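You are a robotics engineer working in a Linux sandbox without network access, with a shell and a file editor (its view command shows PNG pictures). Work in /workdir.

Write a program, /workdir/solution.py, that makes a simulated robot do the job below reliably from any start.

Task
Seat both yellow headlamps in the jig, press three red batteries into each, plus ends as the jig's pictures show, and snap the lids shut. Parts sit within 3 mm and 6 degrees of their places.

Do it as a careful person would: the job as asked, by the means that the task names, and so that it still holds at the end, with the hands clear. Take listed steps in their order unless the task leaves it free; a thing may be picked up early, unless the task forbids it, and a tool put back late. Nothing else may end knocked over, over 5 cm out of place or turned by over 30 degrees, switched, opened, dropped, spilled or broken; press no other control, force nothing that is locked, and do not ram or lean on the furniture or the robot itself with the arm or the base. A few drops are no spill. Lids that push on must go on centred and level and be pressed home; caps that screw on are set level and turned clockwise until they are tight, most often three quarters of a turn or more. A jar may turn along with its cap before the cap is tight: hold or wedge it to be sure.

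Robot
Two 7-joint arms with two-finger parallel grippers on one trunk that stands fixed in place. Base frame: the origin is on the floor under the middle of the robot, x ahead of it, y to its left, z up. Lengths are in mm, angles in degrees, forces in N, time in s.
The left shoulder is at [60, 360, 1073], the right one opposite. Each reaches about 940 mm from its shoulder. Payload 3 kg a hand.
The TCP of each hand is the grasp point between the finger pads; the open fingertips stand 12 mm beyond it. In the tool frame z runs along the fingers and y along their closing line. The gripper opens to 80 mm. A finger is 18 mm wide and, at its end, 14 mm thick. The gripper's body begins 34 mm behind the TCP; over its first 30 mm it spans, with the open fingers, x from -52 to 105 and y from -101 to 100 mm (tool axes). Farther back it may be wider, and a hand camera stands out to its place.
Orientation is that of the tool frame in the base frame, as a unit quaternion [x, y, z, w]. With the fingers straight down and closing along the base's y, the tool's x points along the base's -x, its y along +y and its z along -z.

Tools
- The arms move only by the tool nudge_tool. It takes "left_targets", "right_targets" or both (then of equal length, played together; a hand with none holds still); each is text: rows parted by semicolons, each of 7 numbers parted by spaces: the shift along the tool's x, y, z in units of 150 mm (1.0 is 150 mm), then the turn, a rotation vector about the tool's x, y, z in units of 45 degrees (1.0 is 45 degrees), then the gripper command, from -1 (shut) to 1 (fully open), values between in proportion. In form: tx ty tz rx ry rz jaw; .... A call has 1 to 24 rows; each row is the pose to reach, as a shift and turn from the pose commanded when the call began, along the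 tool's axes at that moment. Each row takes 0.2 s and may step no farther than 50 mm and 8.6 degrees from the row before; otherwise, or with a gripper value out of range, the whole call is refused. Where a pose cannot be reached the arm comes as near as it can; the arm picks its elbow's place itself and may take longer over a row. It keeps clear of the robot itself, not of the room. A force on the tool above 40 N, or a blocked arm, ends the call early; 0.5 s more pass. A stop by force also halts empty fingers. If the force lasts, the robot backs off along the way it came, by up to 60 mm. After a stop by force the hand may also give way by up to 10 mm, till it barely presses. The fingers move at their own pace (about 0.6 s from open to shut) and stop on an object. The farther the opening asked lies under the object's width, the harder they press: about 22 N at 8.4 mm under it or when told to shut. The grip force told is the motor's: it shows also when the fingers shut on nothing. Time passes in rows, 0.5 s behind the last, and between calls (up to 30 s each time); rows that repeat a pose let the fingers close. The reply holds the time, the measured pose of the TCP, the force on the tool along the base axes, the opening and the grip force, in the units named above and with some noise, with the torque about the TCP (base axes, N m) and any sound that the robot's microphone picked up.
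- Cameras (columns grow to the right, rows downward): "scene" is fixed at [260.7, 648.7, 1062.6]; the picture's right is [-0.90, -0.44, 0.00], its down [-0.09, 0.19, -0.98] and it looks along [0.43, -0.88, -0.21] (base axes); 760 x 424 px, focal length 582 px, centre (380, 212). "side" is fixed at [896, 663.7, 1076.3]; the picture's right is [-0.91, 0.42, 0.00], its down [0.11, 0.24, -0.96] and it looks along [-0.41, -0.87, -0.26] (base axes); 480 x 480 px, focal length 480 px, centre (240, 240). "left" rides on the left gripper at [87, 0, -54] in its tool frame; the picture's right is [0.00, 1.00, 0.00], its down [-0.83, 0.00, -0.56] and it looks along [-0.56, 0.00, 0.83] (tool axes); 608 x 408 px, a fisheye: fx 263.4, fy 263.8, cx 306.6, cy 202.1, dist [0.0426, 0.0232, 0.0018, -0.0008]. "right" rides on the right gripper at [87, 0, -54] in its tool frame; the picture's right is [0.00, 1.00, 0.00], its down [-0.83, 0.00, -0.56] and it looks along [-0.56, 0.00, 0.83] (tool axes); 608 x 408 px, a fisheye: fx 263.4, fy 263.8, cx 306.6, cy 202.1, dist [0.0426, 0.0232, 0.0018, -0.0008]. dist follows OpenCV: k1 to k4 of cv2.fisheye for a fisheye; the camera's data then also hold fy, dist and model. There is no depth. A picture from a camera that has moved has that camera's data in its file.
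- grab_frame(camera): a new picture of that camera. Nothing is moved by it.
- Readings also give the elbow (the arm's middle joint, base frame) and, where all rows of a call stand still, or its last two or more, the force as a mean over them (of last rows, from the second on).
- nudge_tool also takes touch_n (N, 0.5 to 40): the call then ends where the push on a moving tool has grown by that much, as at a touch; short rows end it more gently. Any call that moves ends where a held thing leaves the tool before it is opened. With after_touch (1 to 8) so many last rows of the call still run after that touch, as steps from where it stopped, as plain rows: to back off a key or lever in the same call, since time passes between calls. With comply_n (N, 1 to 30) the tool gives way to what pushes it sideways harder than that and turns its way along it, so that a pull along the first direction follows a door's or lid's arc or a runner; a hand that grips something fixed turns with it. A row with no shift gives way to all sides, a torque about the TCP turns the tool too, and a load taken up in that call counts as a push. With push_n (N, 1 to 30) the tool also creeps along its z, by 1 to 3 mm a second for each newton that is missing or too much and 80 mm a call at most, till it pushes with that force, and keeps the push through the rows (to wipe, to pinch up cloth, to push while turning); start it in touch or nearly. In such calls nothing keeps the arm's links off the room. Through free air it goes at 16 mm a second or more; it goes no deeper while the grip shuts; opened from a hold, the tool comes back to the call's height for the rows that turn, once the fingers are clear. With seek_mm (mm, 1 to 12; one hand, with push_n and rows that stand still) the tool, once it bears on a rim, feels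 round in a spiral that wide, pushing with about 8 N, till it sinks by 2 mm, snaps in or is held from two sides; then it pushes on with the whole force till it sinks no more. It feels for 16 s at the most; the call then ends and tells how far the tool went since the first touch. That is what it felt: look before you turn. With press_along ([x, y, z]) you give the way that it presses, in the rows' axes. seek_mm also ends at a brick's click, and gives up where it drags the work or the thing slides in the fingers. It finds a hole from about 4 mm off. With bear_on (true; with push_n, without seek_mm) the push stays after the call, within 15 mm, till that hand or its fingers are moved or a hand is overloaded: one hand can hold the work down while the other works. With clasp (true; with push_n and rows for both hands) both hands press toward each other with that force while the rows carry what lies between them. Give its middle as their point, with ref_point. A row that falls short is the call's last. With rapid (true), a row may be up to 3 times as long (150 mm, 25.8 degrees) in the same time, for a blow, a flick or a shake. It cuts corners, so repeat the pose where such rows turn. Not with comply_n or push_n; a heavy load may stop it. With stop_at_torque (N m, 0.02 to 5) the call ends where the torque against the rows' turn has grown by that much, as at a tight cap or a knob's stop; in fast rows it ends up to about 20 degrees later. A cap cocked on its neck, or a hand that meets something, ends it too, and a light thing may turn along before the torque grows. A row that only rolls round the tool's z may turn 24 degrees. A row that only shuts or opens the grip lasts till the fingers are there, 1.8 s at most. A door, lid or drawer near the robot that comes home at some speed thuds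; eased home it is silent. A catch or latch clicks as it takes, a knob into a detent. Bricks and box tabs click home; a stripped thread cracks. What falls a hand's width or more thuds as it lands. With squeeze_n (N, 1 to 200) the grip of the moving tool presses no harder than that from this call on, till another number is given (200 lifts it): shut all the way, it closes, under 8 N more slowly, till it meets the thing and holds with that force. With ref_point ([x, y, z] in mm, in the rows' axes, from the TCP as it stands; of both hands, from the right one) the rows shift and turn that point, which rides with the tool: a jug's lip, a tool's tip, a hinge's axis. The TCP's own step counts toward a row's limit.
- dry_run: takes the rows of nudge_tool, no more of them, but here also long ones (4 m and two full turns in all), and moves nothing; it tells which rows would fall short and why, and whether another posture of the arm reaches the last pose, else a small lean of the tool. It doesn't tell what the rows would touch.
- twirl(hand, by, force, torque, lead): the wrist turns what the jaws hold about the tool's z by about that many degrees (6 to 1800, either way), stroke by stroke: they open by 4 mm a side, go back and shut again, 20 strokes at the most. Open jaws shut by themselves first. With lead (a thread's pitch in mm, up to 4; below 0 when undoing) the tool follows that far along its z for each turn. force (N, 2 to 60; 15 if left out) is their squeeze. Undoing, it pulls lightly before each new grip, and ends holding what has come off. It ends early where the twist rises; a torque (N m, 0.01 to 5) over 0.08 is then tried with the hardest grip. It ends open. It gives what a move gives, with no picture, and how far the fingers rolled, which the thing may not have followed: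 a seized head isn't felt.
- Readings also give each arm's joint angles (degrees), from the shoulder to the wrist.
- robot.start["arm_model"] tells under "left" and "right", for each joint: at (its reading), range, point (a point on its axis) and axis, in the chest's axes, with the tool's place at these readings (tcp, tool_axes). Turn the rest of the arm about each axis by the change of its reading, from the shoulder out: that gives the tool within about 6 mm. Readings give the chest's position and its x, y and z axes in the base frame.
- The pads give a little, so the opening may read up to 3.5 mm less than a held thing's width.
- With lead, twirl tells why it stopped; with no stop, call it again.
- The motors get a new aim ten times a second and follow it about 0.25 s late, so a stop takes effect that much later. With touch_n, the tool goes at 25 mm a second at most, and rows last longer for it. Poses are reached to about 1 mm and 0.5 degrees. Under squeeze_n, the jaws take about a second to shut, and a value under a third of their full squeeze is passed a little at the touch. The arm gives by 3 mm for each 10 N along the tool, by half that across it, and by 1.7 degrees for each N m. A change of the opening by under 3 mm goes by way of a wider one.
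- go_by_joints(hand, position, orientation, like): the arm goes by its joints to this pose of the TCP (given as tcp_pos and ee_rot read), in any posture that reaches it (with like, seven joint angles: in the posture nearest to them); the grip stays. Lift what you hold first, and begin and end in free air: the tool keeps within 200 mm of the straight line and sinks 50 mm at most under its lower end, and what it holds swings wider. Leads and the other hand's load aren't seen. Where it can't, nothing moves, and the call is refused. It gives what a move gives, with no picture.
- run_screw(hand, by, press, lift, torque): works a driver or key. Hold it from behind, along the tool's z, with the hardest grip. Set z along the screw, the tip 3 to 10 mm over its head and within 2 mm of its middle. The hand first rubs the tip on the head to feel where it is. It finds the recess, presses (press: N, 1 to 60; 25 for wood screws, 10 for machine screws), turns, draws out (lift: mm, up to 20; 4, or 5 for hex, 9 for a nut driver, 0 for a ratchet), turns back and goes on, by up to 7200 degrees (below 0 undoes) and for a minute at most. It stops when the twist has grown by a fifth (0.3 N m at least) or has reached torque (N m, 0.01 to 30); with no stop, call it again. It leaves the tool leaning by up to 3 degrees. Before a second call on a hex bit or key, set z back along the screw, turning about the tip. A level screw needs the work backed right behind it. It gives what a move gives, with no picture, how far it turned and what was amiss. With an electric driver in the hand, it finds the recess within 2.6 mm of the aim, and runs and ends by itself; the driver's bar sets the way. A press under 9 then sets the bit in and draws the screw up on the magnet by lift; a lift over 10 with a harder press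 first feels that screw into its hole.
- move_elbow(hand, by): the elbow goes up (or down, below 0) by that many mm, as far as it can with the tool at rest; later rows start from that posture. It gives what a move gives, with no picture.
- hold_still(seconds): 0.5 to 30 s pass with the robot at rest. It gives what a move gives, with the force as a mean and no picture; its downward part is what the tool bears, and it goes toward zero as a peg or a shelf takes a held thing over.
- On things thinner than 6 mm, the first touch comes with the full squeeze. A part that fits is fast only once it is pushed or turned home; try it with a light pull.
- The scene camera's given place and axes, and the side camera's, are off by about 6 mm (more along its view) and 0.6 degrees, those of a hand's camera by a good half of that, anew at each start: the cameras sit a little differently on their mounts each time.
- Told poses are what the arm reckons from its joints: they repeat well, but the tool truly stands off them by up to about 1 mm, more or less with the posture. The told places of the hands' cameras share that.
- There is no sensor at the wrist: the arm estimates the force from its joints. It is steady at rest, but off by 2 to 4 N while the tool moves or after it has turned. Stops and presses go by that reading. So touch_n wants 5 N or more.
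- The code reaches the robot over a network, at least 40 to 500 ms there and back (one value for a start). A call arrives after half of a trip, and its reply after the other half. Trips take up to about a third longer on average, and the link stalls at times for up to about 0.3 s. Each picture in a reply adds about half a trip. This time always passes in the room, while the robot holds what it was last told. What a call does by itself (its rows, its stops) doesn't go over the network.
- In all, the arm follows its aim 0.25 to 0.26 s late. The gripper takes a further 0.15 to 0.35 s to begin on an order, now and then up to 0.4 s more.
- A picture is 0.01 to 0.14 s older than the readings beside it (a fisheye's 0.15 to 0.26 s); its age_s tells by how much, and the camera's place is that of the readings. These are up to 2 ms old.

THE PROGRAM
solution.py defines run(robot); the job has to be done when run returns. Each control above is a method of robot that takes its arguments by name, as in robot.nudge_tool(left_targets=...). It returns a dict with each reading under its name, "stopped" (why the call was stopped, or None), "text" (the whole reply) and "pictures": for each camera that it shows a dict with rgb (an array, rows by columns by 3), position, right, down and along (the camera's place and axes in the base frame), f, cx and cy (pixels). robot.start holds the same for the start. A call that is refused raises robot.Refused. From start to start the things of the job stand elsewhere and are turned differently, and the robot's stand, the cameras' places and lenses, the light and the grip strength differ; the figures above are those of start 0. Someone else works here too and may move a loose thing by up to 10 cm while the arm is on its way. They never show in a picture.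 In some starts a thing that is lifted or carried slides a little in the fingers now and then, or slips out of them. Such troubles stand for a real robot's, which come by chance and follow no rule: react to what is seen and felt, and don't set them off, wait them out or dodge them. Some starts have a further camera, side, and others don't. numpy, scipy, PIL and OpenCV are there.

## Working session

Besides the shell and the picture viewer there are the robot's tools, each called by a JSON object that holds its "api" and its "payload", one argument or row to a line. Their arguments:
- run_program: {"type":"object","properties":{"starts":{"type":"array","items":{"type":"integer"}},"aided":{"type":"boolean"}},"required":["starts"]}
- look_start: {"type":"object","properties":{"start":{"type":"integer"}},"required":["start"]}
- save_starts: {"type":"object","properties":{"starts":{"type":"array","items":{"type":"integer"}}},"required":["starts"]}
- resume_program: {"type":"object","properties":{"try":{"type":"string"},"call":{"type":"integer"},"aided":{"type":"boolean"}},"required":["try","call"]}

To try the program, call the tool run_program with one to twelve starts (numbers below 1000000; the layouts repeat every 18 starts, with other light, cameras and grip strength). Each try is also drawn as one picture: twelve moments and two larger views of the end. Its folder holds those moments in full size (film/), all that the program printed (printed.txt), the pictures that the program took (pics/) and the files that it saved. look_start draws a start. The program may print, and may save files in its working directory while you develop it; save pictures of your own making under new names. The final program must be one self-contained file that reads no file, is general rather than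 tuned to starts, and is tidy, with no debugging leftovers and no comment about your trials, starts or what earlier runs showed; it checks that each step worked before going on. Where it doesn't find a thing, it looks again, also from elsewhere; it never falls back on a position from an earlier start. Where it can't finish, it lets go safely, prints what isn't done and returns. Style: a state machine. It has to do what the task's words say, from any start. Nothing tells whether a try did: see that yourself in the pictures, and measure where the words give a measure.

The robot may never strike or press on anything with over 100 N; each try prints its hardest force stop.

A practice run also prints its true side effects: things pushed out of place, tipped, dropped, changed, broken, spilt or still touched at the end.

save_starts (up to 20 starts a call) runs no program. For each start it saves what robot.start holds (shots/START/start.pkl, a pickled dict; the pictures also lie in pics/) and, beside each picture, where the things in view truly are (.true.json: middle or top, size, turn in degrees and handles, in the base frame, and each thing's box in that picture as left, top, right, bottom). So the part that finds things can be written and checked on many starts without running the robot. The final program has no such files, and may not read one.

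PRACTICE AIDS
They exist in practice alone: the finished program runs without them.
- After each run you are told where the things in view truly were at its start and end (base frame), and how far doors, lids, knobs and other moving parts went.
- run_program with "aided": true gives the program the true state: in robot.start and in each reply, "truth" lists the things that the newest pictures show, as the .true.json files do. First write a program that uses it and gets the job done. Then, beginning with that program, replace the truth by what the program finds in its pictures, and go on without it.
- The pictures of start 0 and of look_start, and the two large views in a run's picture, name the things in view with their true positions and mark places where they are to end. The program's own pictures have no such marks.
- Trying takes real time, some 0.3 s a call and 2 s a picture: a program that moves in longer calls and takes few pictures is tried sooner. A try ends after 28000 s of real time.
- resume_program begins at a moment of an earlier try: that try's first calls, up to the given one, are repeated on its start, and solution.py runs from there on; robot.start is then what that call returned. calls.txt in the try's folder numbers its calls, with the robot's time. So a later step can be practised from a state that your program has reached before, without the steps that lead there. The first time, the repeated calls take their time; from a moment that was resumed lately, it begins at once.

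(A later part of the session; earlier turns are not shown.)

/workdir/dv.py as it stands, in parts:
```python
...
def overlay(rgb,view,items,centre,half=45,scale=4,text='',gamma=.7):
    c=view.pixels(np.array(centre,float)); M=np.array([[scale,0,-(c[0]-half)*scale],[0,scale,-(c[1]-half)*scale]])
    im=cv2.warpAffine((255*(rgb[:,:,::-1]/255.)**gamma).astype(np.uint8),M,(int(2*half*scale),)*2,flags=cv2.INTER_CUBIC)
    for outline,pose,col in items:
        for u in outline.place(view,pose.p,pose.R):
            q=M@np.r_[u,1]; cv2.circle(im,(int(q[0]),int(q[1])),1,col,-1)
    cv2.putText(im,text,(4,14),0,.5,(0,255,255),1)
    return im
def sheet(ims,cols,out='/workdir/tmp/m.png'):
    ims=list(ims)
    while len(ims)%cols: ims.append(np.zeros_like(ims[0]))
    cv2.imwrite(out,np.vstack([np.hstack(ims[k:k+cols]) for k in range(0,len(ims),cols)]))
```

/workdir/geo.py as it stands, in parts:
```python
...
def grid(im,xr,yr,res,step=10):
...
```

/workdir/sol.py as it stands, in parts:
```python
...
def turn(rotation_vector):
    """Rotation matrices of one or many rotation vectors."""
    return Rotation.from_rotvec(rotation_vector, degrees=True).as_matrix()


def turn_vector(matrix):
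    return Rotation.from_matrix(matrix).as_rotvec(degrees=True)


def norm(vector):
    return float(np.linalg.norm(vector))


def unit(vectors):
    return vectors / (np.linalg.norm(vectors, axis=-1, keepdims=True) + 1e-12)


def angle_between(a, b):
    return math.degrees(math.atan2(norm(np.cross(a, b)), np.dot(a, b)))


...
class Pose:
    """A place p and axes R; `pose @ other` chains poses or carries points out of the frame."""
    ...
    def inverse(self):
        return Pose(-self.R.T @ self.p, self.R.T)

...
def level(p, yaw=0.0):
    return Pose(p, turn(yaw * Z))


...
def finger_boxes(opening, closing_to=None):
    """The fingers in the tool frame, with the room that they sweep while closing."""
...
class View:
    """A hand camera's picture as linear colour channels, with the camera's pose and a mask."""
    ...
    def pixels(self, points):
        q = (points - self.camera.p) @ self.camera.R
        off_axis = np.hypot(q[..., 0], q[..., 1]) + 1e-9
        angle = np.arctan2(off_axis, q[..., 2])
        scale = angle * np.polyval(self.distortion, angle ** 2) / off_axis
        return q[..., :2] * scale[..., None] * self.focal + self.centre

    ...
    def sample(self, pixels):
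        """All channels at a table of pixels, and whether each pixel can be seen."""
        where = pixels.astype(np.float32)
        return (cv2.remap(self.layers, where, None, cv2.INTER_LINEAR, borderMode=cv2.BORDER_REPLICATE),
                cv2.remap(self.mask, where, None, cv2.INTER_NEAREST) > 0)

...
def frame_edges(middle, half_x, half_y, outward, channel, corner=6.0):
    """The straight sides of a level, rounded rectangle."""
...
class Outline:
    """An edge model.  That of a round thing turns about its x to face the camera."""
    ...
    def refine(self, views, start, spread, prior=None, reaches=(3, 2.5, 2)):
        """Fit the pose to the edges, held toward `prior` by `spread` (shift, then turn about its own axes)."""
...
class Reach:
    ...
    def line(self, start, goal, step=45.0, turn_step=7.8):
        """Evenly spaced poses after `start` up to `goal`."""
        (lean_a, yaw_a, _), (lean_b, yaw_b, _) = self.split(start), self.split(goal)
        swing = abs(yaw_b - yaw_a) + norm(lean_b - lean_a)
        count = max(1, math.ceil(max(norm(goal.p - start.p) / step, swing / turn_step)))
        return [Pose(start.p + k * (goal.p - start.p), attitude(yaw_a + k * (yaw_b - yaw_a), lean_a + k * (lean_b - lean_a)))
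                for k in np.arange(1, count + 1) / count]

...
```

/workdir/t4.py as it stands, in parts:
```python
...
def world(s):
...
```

```bash
cd /workdir && cat src/c_planning.py
```

```text
# ---------------------------------------------------------------------------- planning

DOWN = np.diag([-1.0, 1.0, -1.0])           # fingers down, camera on the robot's side
WRIST_BACK, WRIST_OFFSET, ARM_STRETCH = 207.0, 88.0, 715.0
HOVER = 32.0                                # height from which the last move is a slow one


def attitude(yaw, lean=(0, 0, 0)):
    """Tool axes: turned about the vertical, then leant by a rotation vector."""
    return turn(lean) @ turn(yaw * Z) @ DOWN


@functools.lru_cache(maxsize=256)
def hand_boxes(opening, closing_to=None):
    return np.array(finger_boxes(opening, closing_to) + HAND_BOXES)


class Reach:
    """What one arm can reach, and the paths that its wrist allows."""

    def __init__(self, shoulder, roll_range):
        self.shoulder, self.roll_range = np.array(shoulder, float), roll_range

    def split(self, tool):
        """Lean, yaw and wrist roll of a pose; the yaw is unwrapped as the last joint sees it."""
        lean = unit(np.cross(-Z, tool.R[:, 2])) * angle_between(-Z, tool.R[:, 2])
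        yaw = Pose(R=turn(-lean) @ tool.R @ DOWN).yaw()
        wrist = tool @ (0, 0, -WRIST_BACK) - self.shoulder
        bearing, middle = math.degrees(math.atan2(wrist[1], wrist[0])), np.mean(self.roll_range)
        roll = (yaw - bearing - middle + 180) % 360 - 180 + middle
        return lean, bearing + roll, roll

    def spare(self, tool):
        """How much farther the arm could stretch."""
        wrist = tool @ (0, 0, -WRIST_BACK) - self.shoulder
        along = wrist @ tool.R[:, 2]
        return ARM_STRETCH - math.hypot(norm(wrist - along * tool.R[:, 2]) - WRIST_OFFSET, along)

    def allows(self, tool):
        low, high = self.roll_range
        return self.spare(tool) > 0 and low + 12 < self.split(tool)[2] < high - 12

    def line(self, start, goal, step=45.0, turn_step=7.8):
        """Evenly spaced poses after `start` up to `goal`."""
        (lean_a, yaw_a, _), (lean_b, yaw_b, _) = self.split(start), self.split(goal)
        swing = abs(yaw_b - yaw_a) + norm(lean_b - lean_a)
        count = max(1, math.ceil(max(norm(goal.p - start.p) / step, swing / turn_step)))
        return [Pose(start.p + k * (goal.p - start.p), attitude(yaw_a + k * (yaw_b - yaw_a), lean_a + k * (lean_b - lean_a)))
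                for k in np.arange(1, count + 1) / count]

    def route(self, start, goal, body, obstacles):
        """Corner poses of a free way: straight, else over the top and nearer to the robot."""
        needed = min(10.0, *(clearance(carried(end, body), obstacles) - 1 for end in (start, goal)))
        detours = itertools.product((0, 25, 60, 120), (0, 50, 110, 180))
        for rise, back in sorted(detours, key=sum):
            corners = [goal]
            if rise or back:
                height = max(start.p[2], goal.p[2]) + rise
                corners = [Pose(np.r_[end.p[0] - back, end.p[1], height], end.R) for end in (start, goal)] + [goal]
            poses = [pose for a, b in zip([start] + corners, corners) for pose in self.line(a, b, 12.0, 6.0)]
            if all(self.spare(pose) > -3 and clearance(carried(pose, body), obstacles) >= needed for pose in poses):
                return corners
        return None

    def effort(self, start, goal):
        """Roughly the seconds that a move takes."""
        return max(norm(goal.p - start.p) / 225, abs(self.split(goal)[1] - self.split(start)[1]) / 39)


def viewpoint(target, distance, R, bearing=25.0):
    """The tool pose whose camera sees a target this far off, `bearing` from the fingers' direction."""
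    sight = np.array([-math.sin(math.radians(bearing)), 0, math.cos(math.radians(bearing))])
    return Pose(target - R @ (CAMERA_MOUNT.p + distance * sight), R)


@dataclass
class Thing:
    """A loose lamp or battery."""
    kind: str
    pose: Pose
    exact: bool = False                     # measured from close by

    def boxes(self, pose=None):
        return carried(pose or self.pose, lamp_boxes() if self.kind == "lamp" else battery_boxes())

    def rest_height(self):
        return LAMP_HEIGHT if self.kind == "lamp" else BATTERY_RADIUS


@dataclass
class Grip:
    """A way of holding a thing: the tool in the thing's frame before and after the jaws square it up."""
    style: str
    tool: Pose
    held: Pose
    opening: float
    width: float
    cost: float


def dip(tool):
    """How far the fingertips' lowest corner lies under the origin of the tool's parent frame."""
    return -min((tool @ (x, 0, FINGER_END))[2] for x in (-9, 9))


def sunk(tool, depth):
    return tool.shifted((dip(tool) - depth) * Z)


def both_ways(*values):
    return [0] + [sign * value for value in values for sign in (1, -1)]


def lamp_grips():
    """Across the two ends, clear of the button, leaning toward or away from the lid."""
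    grips = []
    for yaw, lean, depth, opening in itertools.product((0, 180), both_ways(10, 18, 25, 32), (12.5, 10, 8.5), (80, 75)):
        tool = Pose(R=attitude(yaw, lean * Y))
        tool = sunk(tool.shifted(-(tool @ (0, 0, 7)) * X), depth + abs(lean) / 32)
        cost = abs(lean) / 8 + (12.5 - depth) + (80 - opening) / 3
        grips.append(Grip("lamp", tool, tool, opening, LAMP_LENGTH, cost))
    return grips


def end_grips():
    """By the ends, which centres a battery for its slot; any lean about its axis will do."""
    grips = []
    for yaw, lean, across, opening in itertools.product((90, -90), both_ways(10, 18, 25, 31, 35, 40), both_ways(3, 5.5, 6.7), (57, 52)):
        R = attitude(yaw, lean * X)
        for depth in (8.5, 9.5):
            tool = Pose(-R @ (across, 0, depth), R)
            if dip(tool) < 4.5:
                cost = abs(lean) / 8 + abs(across) / 4 + depth - 8.5 + (57 - opening) / 4
                grips.append(Grip("ends", tool, tool, opening, BATTERY_LENGTH, cost))
                break
    return grips


def side_grips():
    """By the sides, to fetch a battery whose ends are hemmed in; taken askew, it swings into line."""
    grips = []
    for yaw, lean, along, skew, spare in itertools.product((0, 180), both_ways(15, 25, 35), both_ways(7, 13),
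                                                           both_ways(20, 38), (14, 8, 4.5)):
        R = attitude(yaw, lean * Y)
        held = sunk(Pose(-(R @ (0, 0, FINGER_END)) * X, R), 3.7 + abs(lean) / 60)
        slant = math.radians(skew)
        opening = 2 * BATTERY_RADIUS / math.cos(slant) + 18 * abs(math.tan(slant)) + spare
        cost = abs(lean) / 8 + abs(along) / 4 + abs(skew) / 8 + (14 - spare) / 3
        if not (skew and abs(along) > 7):
            grips.append(Grip("sides", level(along * X, skew) @ held, held.shifted(along * X), opening, 2 * BATTERY_RADIUS, cost))
    return grips


GRIPS = {"lamp": sorted(lamp_grips(), key=lambda grip: grip.cost),
         "battery": sorted(end_grips() + side_grips(), key=lambda grip: grip.cost)}


def slot_pose(lamp, slot, plus):
    """The pose of a battery seated in a slot with its plus end toward this sign of the lamp's y."""
    return lamp @ level(((slot - 1) * SLOT_PITCH, 0, -SLOT_DEPTH), 90 * plus)


def release_poses(grip, target, in_slot):
    """Tool poses, with their costs, at which a thing held in this way may be let go over a target."""
    if grip.style != "ends":
        return [] if in_slot else [(target @ grip.held, 0.0)]
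    poses, present = [], math.degrees(math.atan2(grip.held.R[1, 2], -grip.held.R[2, 2]))
    for lean in both_ways(8, 14, 20, 25):
        tool = Pose(R=turn((lean - present) * X)) @ grip.held
        if in_slot:
            poses.append((target @ sunk(tool, -SLOT_DEPTH - 0.7).shifted(-0.5 * X), abs(lean) / 8 + dip(tool) / 2))
        elif dip(tool) < 4.7:
            poses.append((target @ tool, abs(lean) / 8))
    return sorted(poses, key=lambda option: option[1])


def tows(kind):
    """Ways of moving a thing under the shut fingertips: (tool, its stroke, the thing's shift) in the thing's frame."""
    options = []
    if kind == "lamp":
        for length, heading, yaw, lean in itertools.product((20, 35, 50), range(0, 360, 45), range(0, 360, 45), (0, 15, -15)):
            tool, stroke = Pose(R=attitude(yaw) @ turn(lean * Y)), turn(heading * Z) @ (length * X)
            options.append((sunk(tool.shifted(5 * X - tool @ (0, 0, FINGER_END)), 0), stroke, stroke))
        return options
    shifts = [sign * shift for shift in (7 * Y, 15 * X, 30 * X, 45 * X, 70 * X) for sign in (1, -1)]
    for shift, lean, across, yaw in itertools.product(shifts, both_ways(12, 22, 30, 36), (0, 1, -1), (90, -90, 0, 180)):
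        play = (6 if yaw % 180 else 11) - abs(shift[1]) / 2
        if yaw % 180 or not lean:
            R, face = attitude(yaw, lean * X), turn(lean * X) @ Y
            tip = -BATTERY_RADIUS * R[:, 2] + face * (across * play - shift[1] / 2)
            options.append((Pose(tip - FINGER_END * R[:, 2], R), shift + shift[1] * face, shift))
    return options


@dataclass
class Transfer:
    """One pick and place; `place` is (pocket,) or (pocket, slot), or None for a spot on the bench."""
    hand: str
    thing: Thing
    grip: Grip
    target: Pose
    place: tuple
    cost: float


@dataclass
class Tow:
    """A stroke that draws a thing out of a tight corner."""
    hand: str
    thing: Thing
    tool: Pose
    stroke: np.ndarray


class Planner:
    """Chooses arms, grips and spots among the obstacles as last seen."""

    def __init__(self, reaches, bench, obstacles):
        self.reaches, self.bench = reaches, bench
        self.tight, self.roomy = (obstacles + np.r_[0, 0, 0, margin, margin, np.zeros(10)] for margin in (0.7, 2.5))

    def squeeze(self, hand, tool, up, body):
        """The cost of a straight approach along `up`, or None where it is blocked or out of reach."""
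        reach = self.reaches[hand]
        if not reach.allows(tool) or not reach.allows(tool.shifted(HOVER * up)):
            return None
        swept = np.vstack([carried(tool.shifted(rise * up), body) for rise in (0, 10, HOVER)])
        if clearance(swept, self.tight, 1) < 0.2:
            return None
        return 3 * max(0.0, 1 - reach.spare(tool) / 15) + 8 * (clearance(swept, self.roomy, 1) < 0.2)

    def picks(self, thing, hands, styles=("lamp", "ends", "sides"), most=math.inf):
        """Feasible (cost, hand, grip) for a thing, the cheapest first."""
        options = []
        for hand in hands:
            roomy = 0
            for grip in (grip for grip in GRIPS[thing.kind] if grip.style in styles):
                extra = self.squeeze(hand, thing.pose @ grip.tool, thing.pose.R[:, 2], hand_boxes(grip.opening, grip.width))
                if extra is not None:
                    options.append((grip.cost + extra, hand, grip))
                    roomy += extra < 8
                    if roomy >= most:
                        break
        return sorted(options, key=lambda option: option[0])

    def release(self, hand, grip, target, in_slot):
        """The best feasible (tool, cost) for letting go over a target, or None."""
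        for tool, cost in release_poses(grip, target, in_slot):
            extra = self.squeeze(hand, tool, Z, hand_boxes(grip.width + 8, grip.width))
            if extra is not None:
                return tool, cost + extra
        return None

    def direct(self, thing, picks, target, place):
        """The cheapest transfer straight to a target, or None."""
        best = None
        for cost, hand, grip in picks:
            if best and cost > best.cost:
                break
            release = self.release(hand, grip, target, place is not None and thing.kind == "battery")
            if release and (best is None or cost + release[1] < best.cost):
                best = Transfer(hand, thing, grip, target, place, cost + release[1])
        return best

    def spots(self, thing, keep_free):
        """Level, roomy places on the bench, near the thing and the jig first."""
        bench, taken = self.bench, np.vstack([self.roomy, keep_free])
        half_x, half_y = (24, 54) if thing.kind == "lamp" else (43, 16)
        room = [box((-half_x, half_x), (-half_y, half_y), (3 - thing.rest_height(), 20))]
        points = [(x, bench.table @ (x, y, 0)) for x in range(-145, 61, 15) for y in range(-330, 331, 20)]
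        for x, point in sorted(points, key=lambda at: norm(at[1] - thing.pose.p) + 1.5 * norm(at[1] - bench.jig.p)):
            floor = bench.floor(point)
            for yaw in (0,) if x < -100 or thing.kind == "lamp" else (90, 0):
                pose = level(np.r_[point[:2], floor + thing.rest_height()], bench.table.yaw() + yaw)
                flat = all(bench.floor(pose @ (i * 26, j * min(half_y, 36), 0)) == floor for i in (-1, 1) for j in (-1, 1))
                needed = np.vstack([carried(pose, room), thing.boxes(pose.shifted(2 * Z))])
                if flat and floor < bench.jig.p[2] and clearance(needed, taken, 1) > 0.2:
                    yield pose
                    if thing.kind == "battery":
                        yield pose @ level((0, 0, 0), 180)

    def staged(self, thing, picks, target, place, keep_free):
        """A transfer to a spot from which some arm can take the thing on to its target, or None."""
        best = None
        for rank, spot in enumerate(itertools.islice(self.spots(thing, keep_free), 150 if picks else 0)):
            transfer, there = self.direct(thing, picks, spot, None), Thing(thing.kind, spot)
            onward = transfer and self.direct(there, self.picks(there, self.reaches, ("lamp", "ends"), 12), target, place)
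            if onward:
                transfer.cost += onward.cost + rank / 4
                best = transfer if best is None or transfer.cost < best.cost else best
            if best and best.cost < picks[0][0] + 5 + rank / 2:
                break
        return best

    def tow(self, thing):
        """The shortest tow after which the thing can be gripped with room to spare, or None."""
        body, verdicts = hand_boxes(0), {}
        flat = level(thing.pose.p, thing.pose.yaw())
        for tool, stroke, shift in tows(thing.kind):
            tool, stroke, shift = thing.pose @ tool, flat.R @ stroke, flat.R @ shift
            key = tuple(shift.round())
            if verdicts.get(key) is False:
                continue
            for hand in self.reaches:
                if any(self.squeeze(hand, tool.shifted(k * stroke), Z, body) is None for k in (0, 0.5, 1)):
                    continue
                if key not in verdicts:
                    after = Thing(thing.kind, thing.pose.shifted(shift))
                    way = np.vstack([thing.boxes(thing.pose.shifted(k * shift + 2 * Z)) for k in (0.5, 1)])
                    verdicts[key] = (self.bench.floor(after.pose.p) == self.bench.floor(thing.pose.p)
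                                     and (self.bench.table.inverse() @ after.pose.p)[0] > -150
                                     and clearance(way, self.tight, 1) > -0.5
                                     and any(cost - grip.cost < 8 for cost, _, grip in self.picks(after, self.reaches, most=1)))
                if verdicts[key]:
                    return Tow(hand, thing, tool, stroke)
        return None

    def lookouts(self, hand, start, target, distance, body, unlike=()):
        """Poses from which a hand's camera sees a target, handy ones first and off the sight lines in `unlike`."""
        reach, options = self.reaches[hand], []
        outward = unit((target - reach.shoulder) * (1, 1, 0))
        for yaw, lean, bearing in itertools.product(range(0, 360, 30), (0, 12, 24, 36), (8, 22, 36)):
            tool = viewpoint(target, distance, attitude(yaw, lean * np.cross(outward, Z)), bearing)
            sight = unit(target - tool @ CAMERA_MOUNT.p)
            if reach.allows(tool):
                alike = sum(max(0.0, 40 - angle_between(sight, other)) for other in unlike)
                options.append((reach.effort(start, tool) + abs(angle_between(sight, -Z) - 25) / 8 + alike / 5 + lean / 24, tool))
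        options.sort(key=lambda option: option[0])
        return (tool for _, tool in options if clearance(carried(tool, body), self.roomy) > 12)
```

```bash
cd /workdir && cat src/d_arm.py; cat exp.py dv.py; cat solution.py
```

```text
# ---------------------------------------------------------------------------- arms

class Setback(Exception):
    """A step did not come out as intended."""


class Arm:
    """One arm with its gripper and hand camera.  Every move starts from the measured pose."""

    def __init__(self, robot, name):
        self.robot, self.name = robot, name
        model = robot.start["arm_model"][name]
        chest = Pose(robot.start["chest position"], np.array(robot.start["chest axes"], float).T)
        self.reach = Reach(chest @ model["point"][0], model["range"][6])
        self.read(robot.start)
        self.jaw = self.width
        self.mount_error = np.zeros(3)
        self.load = []                      # boxes of the held thing, in the tool frame

    def read(self, reply):
        self.reply = reply
        self.tool = Pose(reply[f"{self.name}_tcp_pos"], Rotation.from_quat(reply[f"{self.name}_ee_rot"]).as_matrix())
        self.width = reply[f"{self.name}_gripper_width"]
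        self.force = np.array(reply[f"{self.name}_ft_force"], float)

    def play(self, poses, jaw=None, **options):
        """Run through poses, one row each; tells why the robot stopped, or None."""
        self.jaw = self.jaw if jaw is None else jaw
        while poses:
            here, rows = self.tool.inverse(), []
            for pose in poses[:21]:
                step = here @ pose
                row = np.r_[step.p / 150, turn_vector(step.R) / 45, np.clip(self.jaw / 40 - 1, -1, 1)]
                rows.append(" ".join(f"{value:.5f}" for value in row))
            goal, poses = poses[len(rows) - 1], poses[len(rows):]
            self.read(self.robot.nudge_tool(**{f"{self.name}_targets": "; ".join(rows)}, **options))
            if self.reply["stopped"]:
                return self.reply["stopped"]
            if "out of reach" in self.reply["text"] and (norm(goal.p - self.tool.p) > 3 or norm(turn_vector(goal.R.T @ self.tool.R)) > 2):
                raise Setback(f"the {self.name} arm fell short of its goal")
        return None

    def move(self, corners, jaw=None, step=45.0, turn_step=7.8, settle=1):
        """Go through free air by way of some corner poses."""
        poses = []
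        for start, goal in zip([self.tool] + corners, corners):
            poses += self.reach.line(start, goal, step, turn_step)
        stopped = self.play(poses + poses[-1:] * settle, jaw)
        if stopped:
            raise Setback(f"the {self.name} arm was stopped on its way: {stopped}")

    def feel(self, goal, force=7.0, step=4.0):
        """Go slowly to a pose; tells whether a touch ended the move."""
        return bool(self.play(self.reach.line(self.tool, goal, step), touch_n=force))

    def set_jaw(self, opening, **options):
        self.play([self.tool] * 3, opening, **options)

    def rise(self, height, direction=Z, step=12.0):
        self.move([self.tool.shifted(height * direction)], step=step, settle=0)

    def body(self, opening=None):
        """Boxes of the hand and its load, for the jaws as they are and as they will be."""
        widths = (self.width, self.width if opening is None else opening)
        return np.vstack([hand_boxes(max(widths), min(widths)), *self.load])

    def picture(self):
        return self.robot.grab_frame(camera=self.name)["pictures"][self.name]

    def view(self, picture=None):
        return View(picture or self.picture(), self.tool.p, self.mount_error, finger_boxes(self.width))
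# helpers for aided experiments
import sys,pickle,time
sys.path.insert(0,'/workdir')
from sol import *
np.set_printoptions(precision=1,suppress=True,linewidth=170)
def setup(robot):
    arms={}
    for n in('left','right'):
        a=arms[n]=Arm(robot,n)
        if 'pictures' in robot.start and n in robot.start['pictures'] and a.width>79:
            a.mount_error,_=measure_mount(robot.start['pictures'][n],a.tool.p,a.width)
    return arms['left'],arms['right']
def snap(a,tag=None,cam=None):
    r=a.robot.grab_frame(camera=cam or a.name); T=r.get('truth') or []
    if tag:
        d=dict(r['pictures'][cam or a.name]); d.update(tcp=a.tool.p,R=a.tool.R,w=a.width,truth=T,mount=a.mount_error,hand=a.name); pickle.dump(d,open(tag+'.pkl','wb'))
    return T
def near(T,name,p):
    c=[t for t in T if t['name']==name]
    return min(c,key=lambda t:norm(np.array(t['centre'])-p)) if c else None
def tell(tag,t):
    print('   ',tag,t and (t['centre'],t.get('yaw'),t.get('tilt'),t.get('foot_top_z')))
def st(a,tag=''):
    extra=[l for l in a.reply['text'].split('\n') if l.startswith('heard') or 'reach' in l]
    print('%s t=%.0f'%(tag,a.reply['t']),a.tool.p,'f',a.force,'w',a.width,a.reply['stopped'] and a.reply['stopped'][:50],extra or '')
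def bpose(t): return level(t['centre'],t['yaw'])
def lpose(t): return level(np.array(t['centre'])+[0,0,10.5],t['yaw']-90)
def go(a,goal,jaw=None,h=850):
    z=max(h,a.tool.p[2],goal.p[2])
    a.move([Pose(np.r_[a.tool.p[:2],z],a.tool.R),Pose(np.r_[goal.p[:2],z],goal.R),goal],jaw=jaw)
import numpy as np,cv2
def overlay(rgb,view,items,centre,half=45,scale=4,text='',gamma=.7):
    c=view.pixels(np.array(centre,float)); M=np.array([[scale,0,-(c[0]-half)*scale],[0,scale,-(c[1]-half)*scale]])
    im=cv2.warpAffine((255*(rgb[:,:,::-1]/255.)**gamma).astype(np.uint8),M,(int(2*half*scale),)*2,flags=cv2.INTER_CUBIC)
    for outline,pose,col in items:
        for u in outline.place(view,pose.p,pose.R):
            q=M@np.r_[u,1]; cv2.circle(im,(int(q[0]),int(q[1])),1,col,-1)
    cv2.putText(im,text,(4,14),0,.5,(0,255,255),1)
    return im
def sheet(ims,cols,out='/workdir/tmp/m.png'):
    ims=list(ims)
    while len(ims)%cols: ims.append(np.zeros_like(ims[0]))
    cv2.imwrite(out,np.vstack([np.hstack(ims[k:k+cols]) for k in range(0,len(ims),cols)]))
import sys; sys.path.insert(0,'/workdir')
from exp import *
def run(robot):
    L,R=setup(robot); arms=dict(left=L,right=R); T=robot.start['truth']
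    views=[a.view(robot.start['pictures'][a.name]) for a in(L,R)]
    jig,pol=find_jig(views); bench=Bench(jig); bench.leaflet=find_leaflet(views,bench.table)
    pickle.dump(dict(T=T,jig=(jig.p,jig.R),leaf=(bench.leaflet.p,bench.leaflet.R)),open('world.pkl','wb'))
    lamps=[t for t in T if t['name']=='winter headlamp']; bats=[t for t in T if t['name']=='lithium battery']
    ob=np.vstack([bench.boxes()]+[[box((-62,62),(-62,62),(-10,28),Pose(t['centre']))] for t in lamps])
    pl=Planner({n:a.reach for n,a in arms.items()},bench,ob)
    def visit(a,target,dist,n,tag):
        seen=[]
        for k in range(n):
            for tool in pl.lookouts(a.name,a.tool,target,dist,a.body(),seen):
                way=a.reach.route(a.tool,tool,a.body(),pl.roomy)
                if way: break
            else: print('no lookout',tag); return
            a.move(way,settle=2); snap(a,f'{tag}_{k}'); seen.append(unit(target-a.tool@CAMERA_MOUNT.p))
    R.move([Pose((450,-420,1020),attitude(0))])
    for i,t in enumerate(lamps):
        visit(L,lpose(t)@(20,0,0),185,4,f'lamp{i}')
    visit(L,jig@(-20,0,0),170,1,'jigL')
    L.move([Pose((450,420,1020),attitude(0))])
    visit(R,jig@(-20,0,0),170,1,'jigR')
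    for i,t in enumerate(sorted(bats,key=lambda t:t['centre'][1])[:2]):
        visit(R,np.array(t['centre']),140,2,f'bat{i}')
```

View /workdir/start0/pics/000_scene.png

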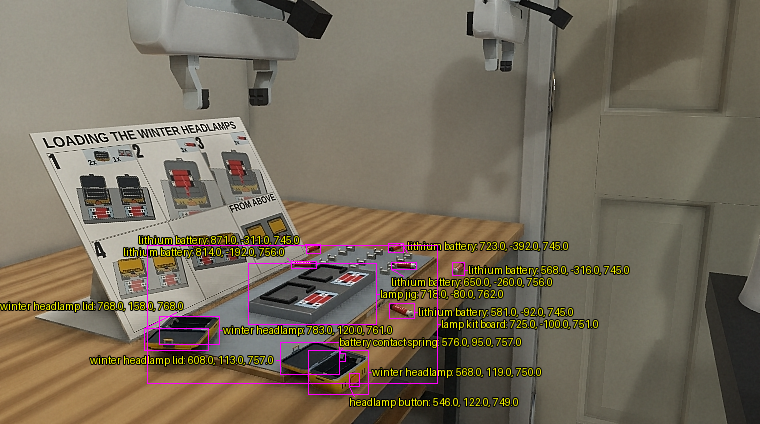

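```bash
cd /workdir && cat t3.py t4.py; ls runs/011_start20; cat runs/011_start*/printed.txt | head -20; cat > t5.py <<'E'
import sys,pickle,glob
from sol import *
from dv import *
np.set_printoptions(precision=1,suppress=True,linewidth=170)
def lpose(t): return level(np.array(t['centre'])+[0,0,10.5],t['yaw']-90)
def load(f):
    d=pickle.load(open(f,'rb')); return d,View(d,d['tcp'],d['mount'],finger_boxes(d['w']))
if __name__=='__main__':
    ims=[]
    for s in (20,21,32,35):
        W=pickle.load(open(f'runs/011_start{s}/world.pkl','rb'))
        lamps=[t for t in W['T'] if t['name']=='winter headlamp']
        for i in (int(sys.argv[1]),):
            for k in range(4):
                d,v=load(f'runs/011_start{s}/lamp{i}_{k}.pkl')
                P=lpose(lamps[i])
                ims.append(overlay(d['rgb'],v,[],P@(20,0,0),half=85,scale=2,text=f'{s} {i} {k} tilt {lamps[i].get("tilt")}'))
    sheet(ims,4)
E
python t5.py 0
```

```text
import sol
from sol import *
from dv import *
import pickle,time,sys
L=pickle.load(open('tmp/layouts.pkl','rb')); C=pickle.load(open('tmp/leaflets.pkl','rb'))
ims=[]; orig=sol.fit_lamp
for s in range(18):
    d=pickle.load(open(f'shots/{s}/start.pkl','rb'))
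    tj=np.array([t for t in L[s] if t['name']=='lamp jig'][0]['centre'])*[1,1,0]+[0,0,767]
    bench=Bench(Pose(tj)); views=[View(d['pictures'][a],d[a+'_tcp_pos'],m,finger_boxes(80)) for a,m in zip(('left','right'),C[s])]
    bench.leaflet=find_leaflet(views,bench.table)
    res=[]
    def spy(v,st):
        p,sc=orig(v,st); res.append((p,sc)); return p,sc
    sol.fit_lamp=spy
    find_lamps(views[0],bench,520)
    for p,sc in res: ims.append(overlay(d['pictures']['left']['rgb'],views[0],[(OPEN_LAMP,p,(0,255,0))],p@(20,0,0),half=42,scale=3,text='%d %.2f t%.0f'%(s,sc,angle_between(p.R[:,2],Z))))
print(len(ims)); sheet(ims[:49],7)
from sol import *
import pickle,time,sys
np.set_printoptions(precision=0,suppress=True,linewidth=190)
L=pickle.load(open('tmp/layouts.pkl','rb')); C=pickle.load(open('tmp/leaflets.pkl','rb'))
reaches={'left':Reach((60,360,1073),(-209,119)),'right':Reach((60,-360,1073),(-119,209))}
print({k:len(v) for k,v in GRIPS.items()})
def world(s):
    tj=np.array([t for t in L[s] if t['name']=='lamp jig'][0]['centre'])*[1,1,0]+[0,0,767]
    bench=Bench(Pose(tj)); bench.leaflet=Pose(np.r_[C[s][2][0][:2],740],C[s][2][1]); things=[]
    for t in L[s]:
        if t['name']=='winter headlamp':
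            lid=min((u for u in L[s] if u['name']=='winter headlamp lid'),key=lambda u:norm(np.array(u['pivot'])-t['centre']))
            y=unit(np.array(lid['axis'])); d=np.array(lid['pivot'])-t['centre']; d-=y*(d@y); h=np.array(lid['handles'][0])-lid['pivot']; h-=y*(h@y)
            x=turn(-2.7*y)@unit(h); R=np.stack([x,y,np.cross(x,y)],1)
            if t['tilt']<2: R=turn((t['yaw']-90)*Z)
            things.append(Thing('lamp',Pose(np.array(t['centre'])+R[:,2]*10.5+[0,0,.4],R)))
        if t['name']=='lithium battery':
            p=level(np.array(t['centre'])+[0,0,.25],t['yaw']); h=t['foot_top_z'][1]-t['foot_top_z'][0]
            if h>18:
                a=math.degrees(math.asin((h-13)/44.5)); sg=1 if bench.floor(p@(22,0,0))>bench.floor(p@(-22,0,0)) else -1
                p=p@Pose(R=turn(-sg*a*Y))
            things.append(Thing('battery',p))
    return bench,things
def desc(tr,pl):
    if tr is None: return 'NONE'
    tool=tr.thing.pose@tr.grip.tool; rel=pl.release(tr.hand,tr.grip,tr.target,tr.place is not None and tr.thing.kind=='battery')[0]
    return '%s-%s o%d l%.0f>%.0f c%.1f'%(tr.hand[0],tr.grip.style,tr.grip.opening,angle_between(-Z,tool.R[:,2]),angle_between(-Z,rel.R[:,2]),tr.cost)
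if __name__=='__main__':
  for s in map(int,sys.argv[1:]) if sys.argv[1:] else range(18):
    bench,things=world(s); t0=time.time(); print(s,bench.jig.p[:2])
    keep=np.vstack([carried(bench.pocket(k),lamp_boxes()) for k in(0,1)])
    for th in things:
        ob=[bench.boxes()]+[o.boxes() for o in things if o is not th and (th.kind=='lamp' or o.kind!='lamp')]
        pl=Planner(reaches,bench,np.vstack(ob)); o=[]; t1=time.time()
        if th.kind=='battery':
            pk=Planner(reaches,bench,np.vstack(ob+[keep]))
            if any(c-g.cost<8 for c,_,g in pk.picks(th,reaches,most=1)) or (th.pose.p-bench.jig.p)[0]<30 or abs((th.pose.p-bench.jig.p)[1])>190: pl=pk
            else: o.append('FIRST')
        picks=pl.picks(th,reaches,most=40)
        if not any(c-g.cost<8 for c,_,g in picks):
            tw=pl.tow(th); o.append('TIGHT%d '%len(picks)+('tow %s %s l%.0f'%(tw.hand,tw.stroke[:2],angle_between(-Z,tw.tool.R[:,2])) if tw else 'NO TOW'))
        for k in(0,1):
            tg,place=(bench.pocket(k),(k,)) if th.kind=='lamp' else (slot_pose(bench.pocket(k),2,1),(k,2))
            tr=pl.direct(th,pl.picks(th,reaches,('lamp','ends')),tg,place)
            if tr: o.append(desc(tr,pl))
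            else: tr=pl.staged(th,picks,tg,place,keep); o.append('STAGE '+desc(tr,pl)+(str(tr.target.p[:2]-bench.jig.p[:2]) if tr else ''))
        if len(o)>2 or any('NONE' in x for x in o) or min(float(x.split(' c')[1].split('[')[0]) for x in o)>10: print('   ',th.kind,th.pose.p-bench.jig.p*[1,1,0],'%.0f'%th.pose.yaw(),len(picks),o,'%.1fs'%(time.time()-t1))
bat0_0.pkl
bat0_1.pkl
bat1_0.pkl
bat1_1.pkl
calls.txt
film
film.png
jigL_0.pkl
jigR_0.pkl
lamp0_0.pkl
lamp0_1.pkl
lamp0_2.pkl
lamp0_3.pkl
lamp1_0.pkl
lamp1_1.pkl
lamp1_2.pkl
lamp1_3.pkl
pics
printed.txt
solution.py
world.pkl
```

View /workdir/tmp/m.png

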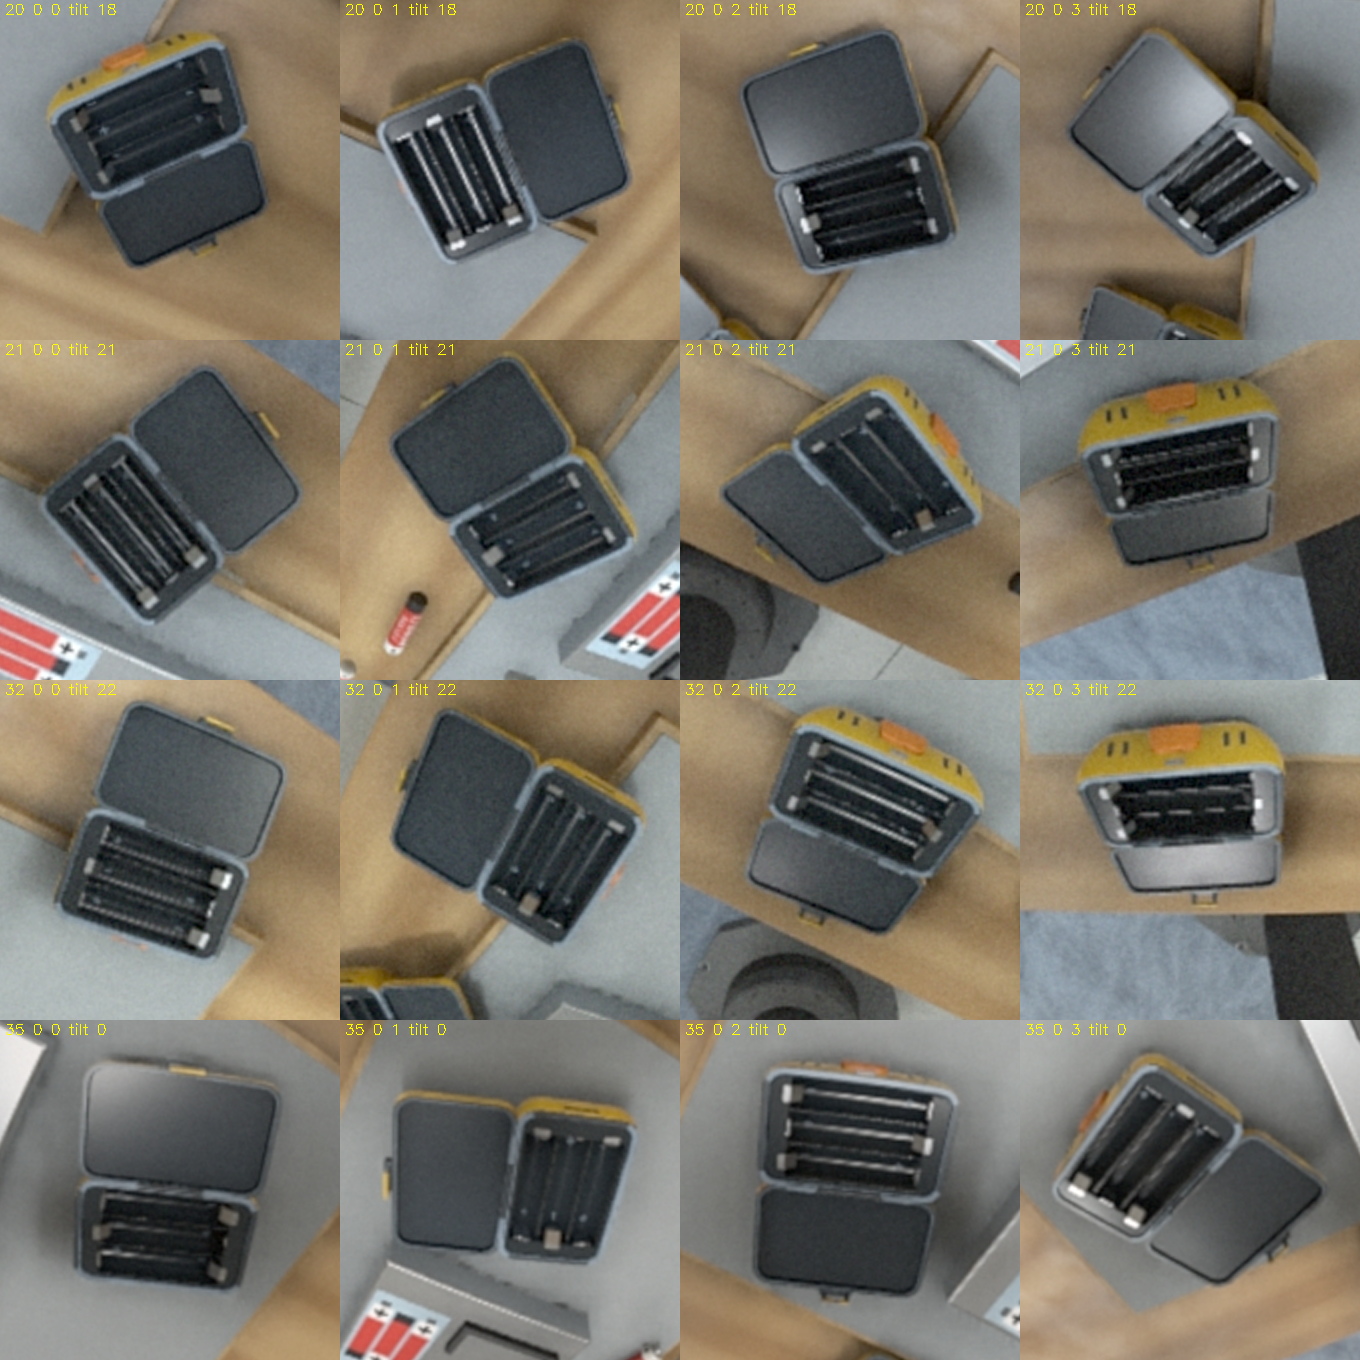

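```bash
cd /workdir && cat > t6.py <<'E'
from t5 import *
import time
def true_lamps(T):
    out=[]
    for t in T:
        if t['name']=='winter headlamp':
            lid=min((u for u in T if u['name']=='winter headlamp lid'),key=lambda u:norm(np.array(u['pivot'])-t['centre']))
            y=unit(np.array(lid['axis'])); h=np.array(lid['handles'][0])-lid['pivot']; h=h-y*(h@y)
            x=turn(-2.7*y)@unit(h); R=np.stack([x,y,np.cross(x,y)],1)
            if t['tilt']<2: R=turn((t['yaw']-90)*Z)
            out.append(Pose(np.array(t['centre'])+R[:,2]*10.5+[0,0,.4],R))
    return out
def cases():
    for s in (20,21,32,35):
        W=pickle.load(open(f'runs/011_start{s}/world.pkl','rb'))
        for i,P in enumerate(true_lamps(W['T'])):
            yield s,i,P,[load(f'runs/011_start{s}/lamp{i}_{k}.pkl') for k in range(4)]
if __name__=='__main__':
    L=pickle.load(open('tmp/layouts.pkl','rb'))
    print([t for t in L[2] if 'lid' in t['name']][0])
    ims=[];acc=[]
    for s,i,P,dv in cases():
        for d,v in dv:
            Q,sup=RIM.refine([v],P,np.r_[3,3,2,2,2,2],reaches=(5,3,2))
            xs,ys=np.arange(-30,72,.25),np.arange(-40,40,.25)
            px=v.pixels(Q@np.stack(np.meshgrid(xs,ys,[0.],indexing='ij'),-1)[:,:,0]).astype(np.float32)
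            im=cv2.remap(d['rgb'][:,:,::-1].copy(),px,None,cv2.INTER_CUBIC)
            if angle_between(v.camera.p-Q.p,Q.R[:,2])<35 and sup[0]>.6: acc.append(im.astype(float))
            print(s,i,(P.inverse()@Q).p,turn_vector((P.inverse()@Q).R),sup,'%.0f'%angle_between(v.camera.p-Q.p,Q.R[:,2]))
    m=np.median(acc,0); print(len(acc))
    im=cv2.resize((255*(m/255)**.6).astype(np.uint8),None,fx=2.5,fy=2.5,interpolation=cv2.INTER_CUBIC)
    for x in range(-30,72,10): cv2.putText(im,str(x),(0,int((x+30)*10)+4),0,.4,(0,255,255)); cv2.line(im,(28,(x+30)*10),(40,(x+30)*10),(0,255,255))
    for y in range(-40,40,10): cv2.putText(im,str(y),((y+40)*10-8,24),0,.4,(0,255,255)); cv2.line(im,((y+40)*10,0),((y+40)*10,12),(0,255,255))
    cv2.imwrite('tmp/m.png',im); np.save('tmp/lampmed.npy',m)
E
python t6.py
```

```text
{'name': 'winter headlamp lid', 'centre': [694.0, 263.0, 750.0], 'handles': [[700.0, 284.0, 744.0]], 'moves': 'turns', 'axis': [-0.96, 0.28, -0.01], 'pivot': [688.0, 246.0, 760.0], 'now': 179.7, 'shut_open': [0.0, 180.0]}
20 0 [-1.2 -0.7 -0.8] [-1.4 -2.5 -0.6] [0.8] 27
20 0 [-0.6  2.3  5.5] [ 0.2 -0.2 -0.5] [0.8] 22
20 0 [ 1.4 -2.8  5.9] [ 3.2 -0.4 -0.9] [0.8] 20
20 0 [ 0.6 -0.7  1.7] [ 1.1  0.7 -0.6] [0.7] 40
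20 1 [-1.4 -0.4  2.7] [ 0.4 -0.9 -0.3] [0.9] 23
20 1 [-1.9  1.3  3.9] [-2.8 -2.2 -0.4] [0.8] 27
20 1 [-1.   1.1  2.6] [-0.8  0.2 -0.2] [0.8] 21
20 1 [-4.5  2.4  2.5] [-1.9 -2.1 -0.3] [0.6] 48
21 0 [0.8 0.1 7.3] [-1.6  0.2 -0.6] [0.8] 8
21 0 [ 2.4 -3.2  5.1] [ 3.3  1.2 -1.5] [0.6] 29
21 0 [-1.9 -2.5  1.5] [-0.7 -0.3 -1.1] [0.8] 38
21 0 [-5.1 -0.6  2. ] [ 0.4  3.8 -0.4] [0.8] 54
21 1 [-1.1  0.6  2.6] [-0.4 -1.2  0.1] [0.6] 20
21 1 [4.  3.1 5.7] [-0.7  1.2  0.2] [0.8] 31
21 1 [ 0.1 -0.8  1. ] [ 3.3 -0.5 -1.1] [0.6] 21
21 1 [1.5 5.7 3.3] [-2.3  0.   0.2] [0.8] 47
32 0 [0.2 0.5 4.6] [ 1.6  1.1 -0.6] [0.7] 14
32 0 [-0.5 -3.1  4.2] [-0.8  0.2 -0.5] [0.6] 30
32 0 [-1.4  0.3  0.2] [-0.2 -1.9 -0.7] [0.8] 36
32 0 [-2.8  1.   2.7] [-0.2 -4.  -0.9] [0.7] 51
32 1 [ 1.8 -0.9  3. ] [ 0.5  1.7 -0.7] [0.8] 38
32 1 [0.3 1.3 5.3] [ 2.   1.3 -1.2] [0.7] 21
32 1 [5.2 0.5 5.8] [-2.3 -1.3  0.5] [0.7] 47
32 1 [-0.9 -0.3  2.9] [ 1.2 -0.9 -0.3] [0.8] 28
35 0 [ 3.5 -0.6  6.2] [-0.6  0.1 -0.1] [0.7] 27
35 0 [ 1.4 -3.2  4.4] [ 3.7 -0.5 -1.6] [0.6] 33
35 0 [-0.5 -0.5  3.2] [-0.7 -4.5 -0.6] [0.6] 11
35 0 [-1.4  1.4  3.7] [-0.  -1.3 -0. ] [0.8] 32
35 1 [ 0.9 -0.   3.1] [ 0.2  2.2 -0.1] [0.7] 25
35 1 [-2.6  0.2  1.6] [-1.4  5.4 -0.5] [0.8] 27
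35 1 [-0.1  3.2  6.6] [-0.3  3.3 -1.3] [0.6] 30
35 1 [-1.3 -3.   5.5] [ 1.2 -1.3 -0.1] [0.8] 33
21
```

View /workdir/tmp/m.png

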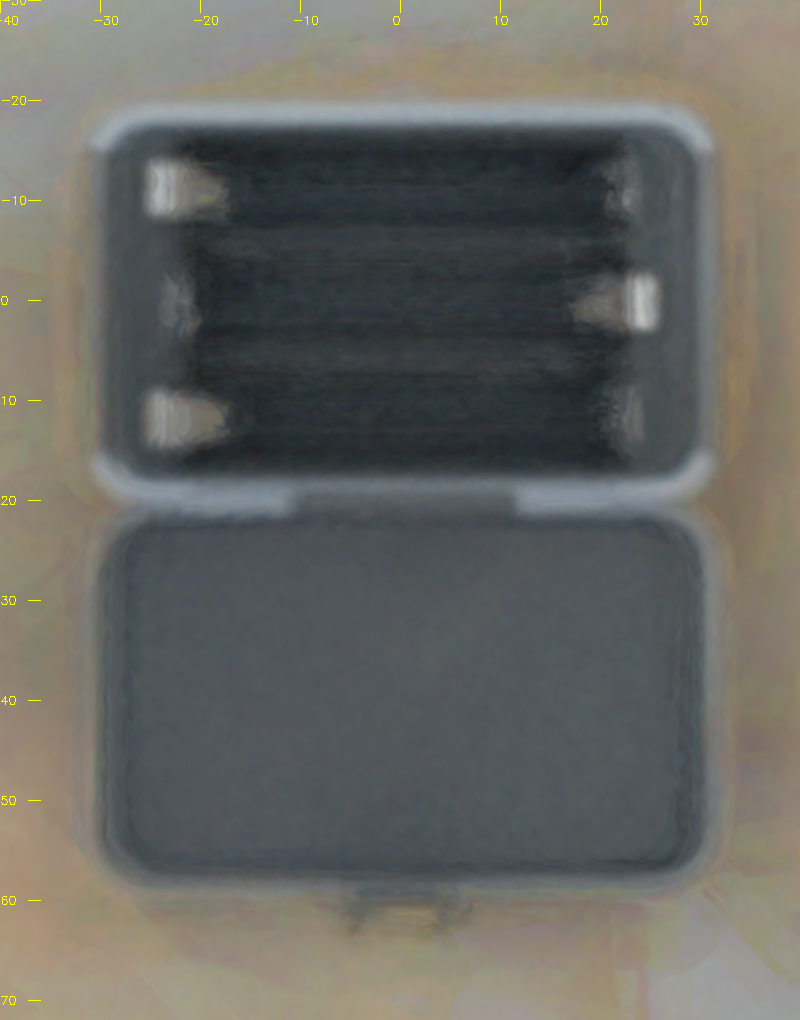

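```bash
cd /workdir && cat > t7.py <<'E'
from t6 import *
acc=[]
xs,ys=np.arange(-30,72,.25),np.arange(-40,40,.25)
G=np.stack(np.meshgrid(xs,ys,[0.],indexing='ij'),-1)[:,:,0]
RIM2=Outline(frame_edges(0, 18.0, 30.3, 1, LIGHT) + frame_edges(0, 20.4, 32.6, -1, BLUE))
items=[]
for s,i,P,dv in cases():
    for d,v in dv:
        if angle_between(v.camera.p-P.p,P.R[:,2])<35:
            Q,sup=RIM2.refine([v],P,np.r_[3,3,0,0,0,2],reaches=(5,3,2,2)); items.append((v,Q)); print(s,i,(P.inverse()@Q).p,sup)
def rect(v,Q): return v.sample(v.pixels(Q@G))[0]
A=[rect(v,Q) for v,Q in items]
m=np.median(A,0)
import matplotlib; matplotlib.use('Agg'); import matplotlib.pyplot as plt
f,ax=plt.subplots(3,1,figsize=(14,11))
for a in A:
    ax[0].plot(xs,a[:,(abs(ys)>14)&(abs(ys)<22),BLUE].mean(1),lw=.5); ax[1].plot(ys,a[abs(xs)<9][:,:,BLUE].mean(0),lw=.5); ax[2].plot(ys,a[abs(xs-41)<9][:,:,BLUE].mean(0),lw=.5)
ax[0].plot(xs,m[:,(abs(ys)>14)&(abs(ys)<22),BLUE].mean(1),'k',lw=2); ax[1].plot(ys,m[abs(xs)<9][:,:,BLUE].mean(0),'k',lw=2); ax[2].plot(ys,m[abs(xs-41)<9][:,:,BLUE].mean(0),'k',lw=2)
for a,t in zip(ax,(np.arange(-30,72,2),np.arange(-40,40,2),np.arange(-40,40,2))): a.set_xticks(t); a.grid(); a.set_ylim(0,1.5)
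plt.tight_layout(); plt.savefig('tmp/m.png',dpi=90)
E
python t7.py
```

```text
20 0 [-1.2 -1.8 -0.7] [0.7]
20 0 [-1.5  0.3 -0.3] [0.7]
20 0 [0.1 0.7 0.2] [0.8]
20 1 [-0.9  0.9 -0.3] [0.9]
20 1 [-0.9 -0.2 -0.3] [0.6]
20 1 [-2.2  0.5 -0.8] [0.8]
21 0 [ 0.5 -0.4  0.1] [0.6]
21 0 [1.1 0.9 0.5] [0.6]
21 1 [-0.3 -0.1  0. ] [0.6]
21 1 [ 0.5 -1.6  0.3] [0.6]
21 1 [ 0.1 -0.2  0. ] [0.5]
32 0 [-0.3 -0.4 -0.1] [0.6]
32 0 [-0.5 -0.7 -0.2] [0.5]
32 1 [-0.8 -0.2  0.1] [0.6]
32 1 [0.2 0.9 0.1] [0.8]
35 0 [ 0.5 -0.6  0. ] [0.5]
35 0 [ 0.2 -0.4 -0. ] [0.5]
35 0 [-0.5 -0.8  0. ] [0.8]
35 1 [-0.6  0.5  0. ] [0.6]
35 1 [-1.2 -0.2  0. ] [0.6]
35 1 [-1.2  0.3  0. ] [0.5]
35 1 [-0.7  0.2  0. ] [0.5]Traceback (most recent call last):
  File "/workdir/t7.py", line 14, in <module>
    import matplotlib; matplotlib.use('Agg'); import matplotlib.pyplot as plt
    ^^^^^^^^^^^^^^^^^
ModuleNotFoundError: No module named 'matplotlib'
```

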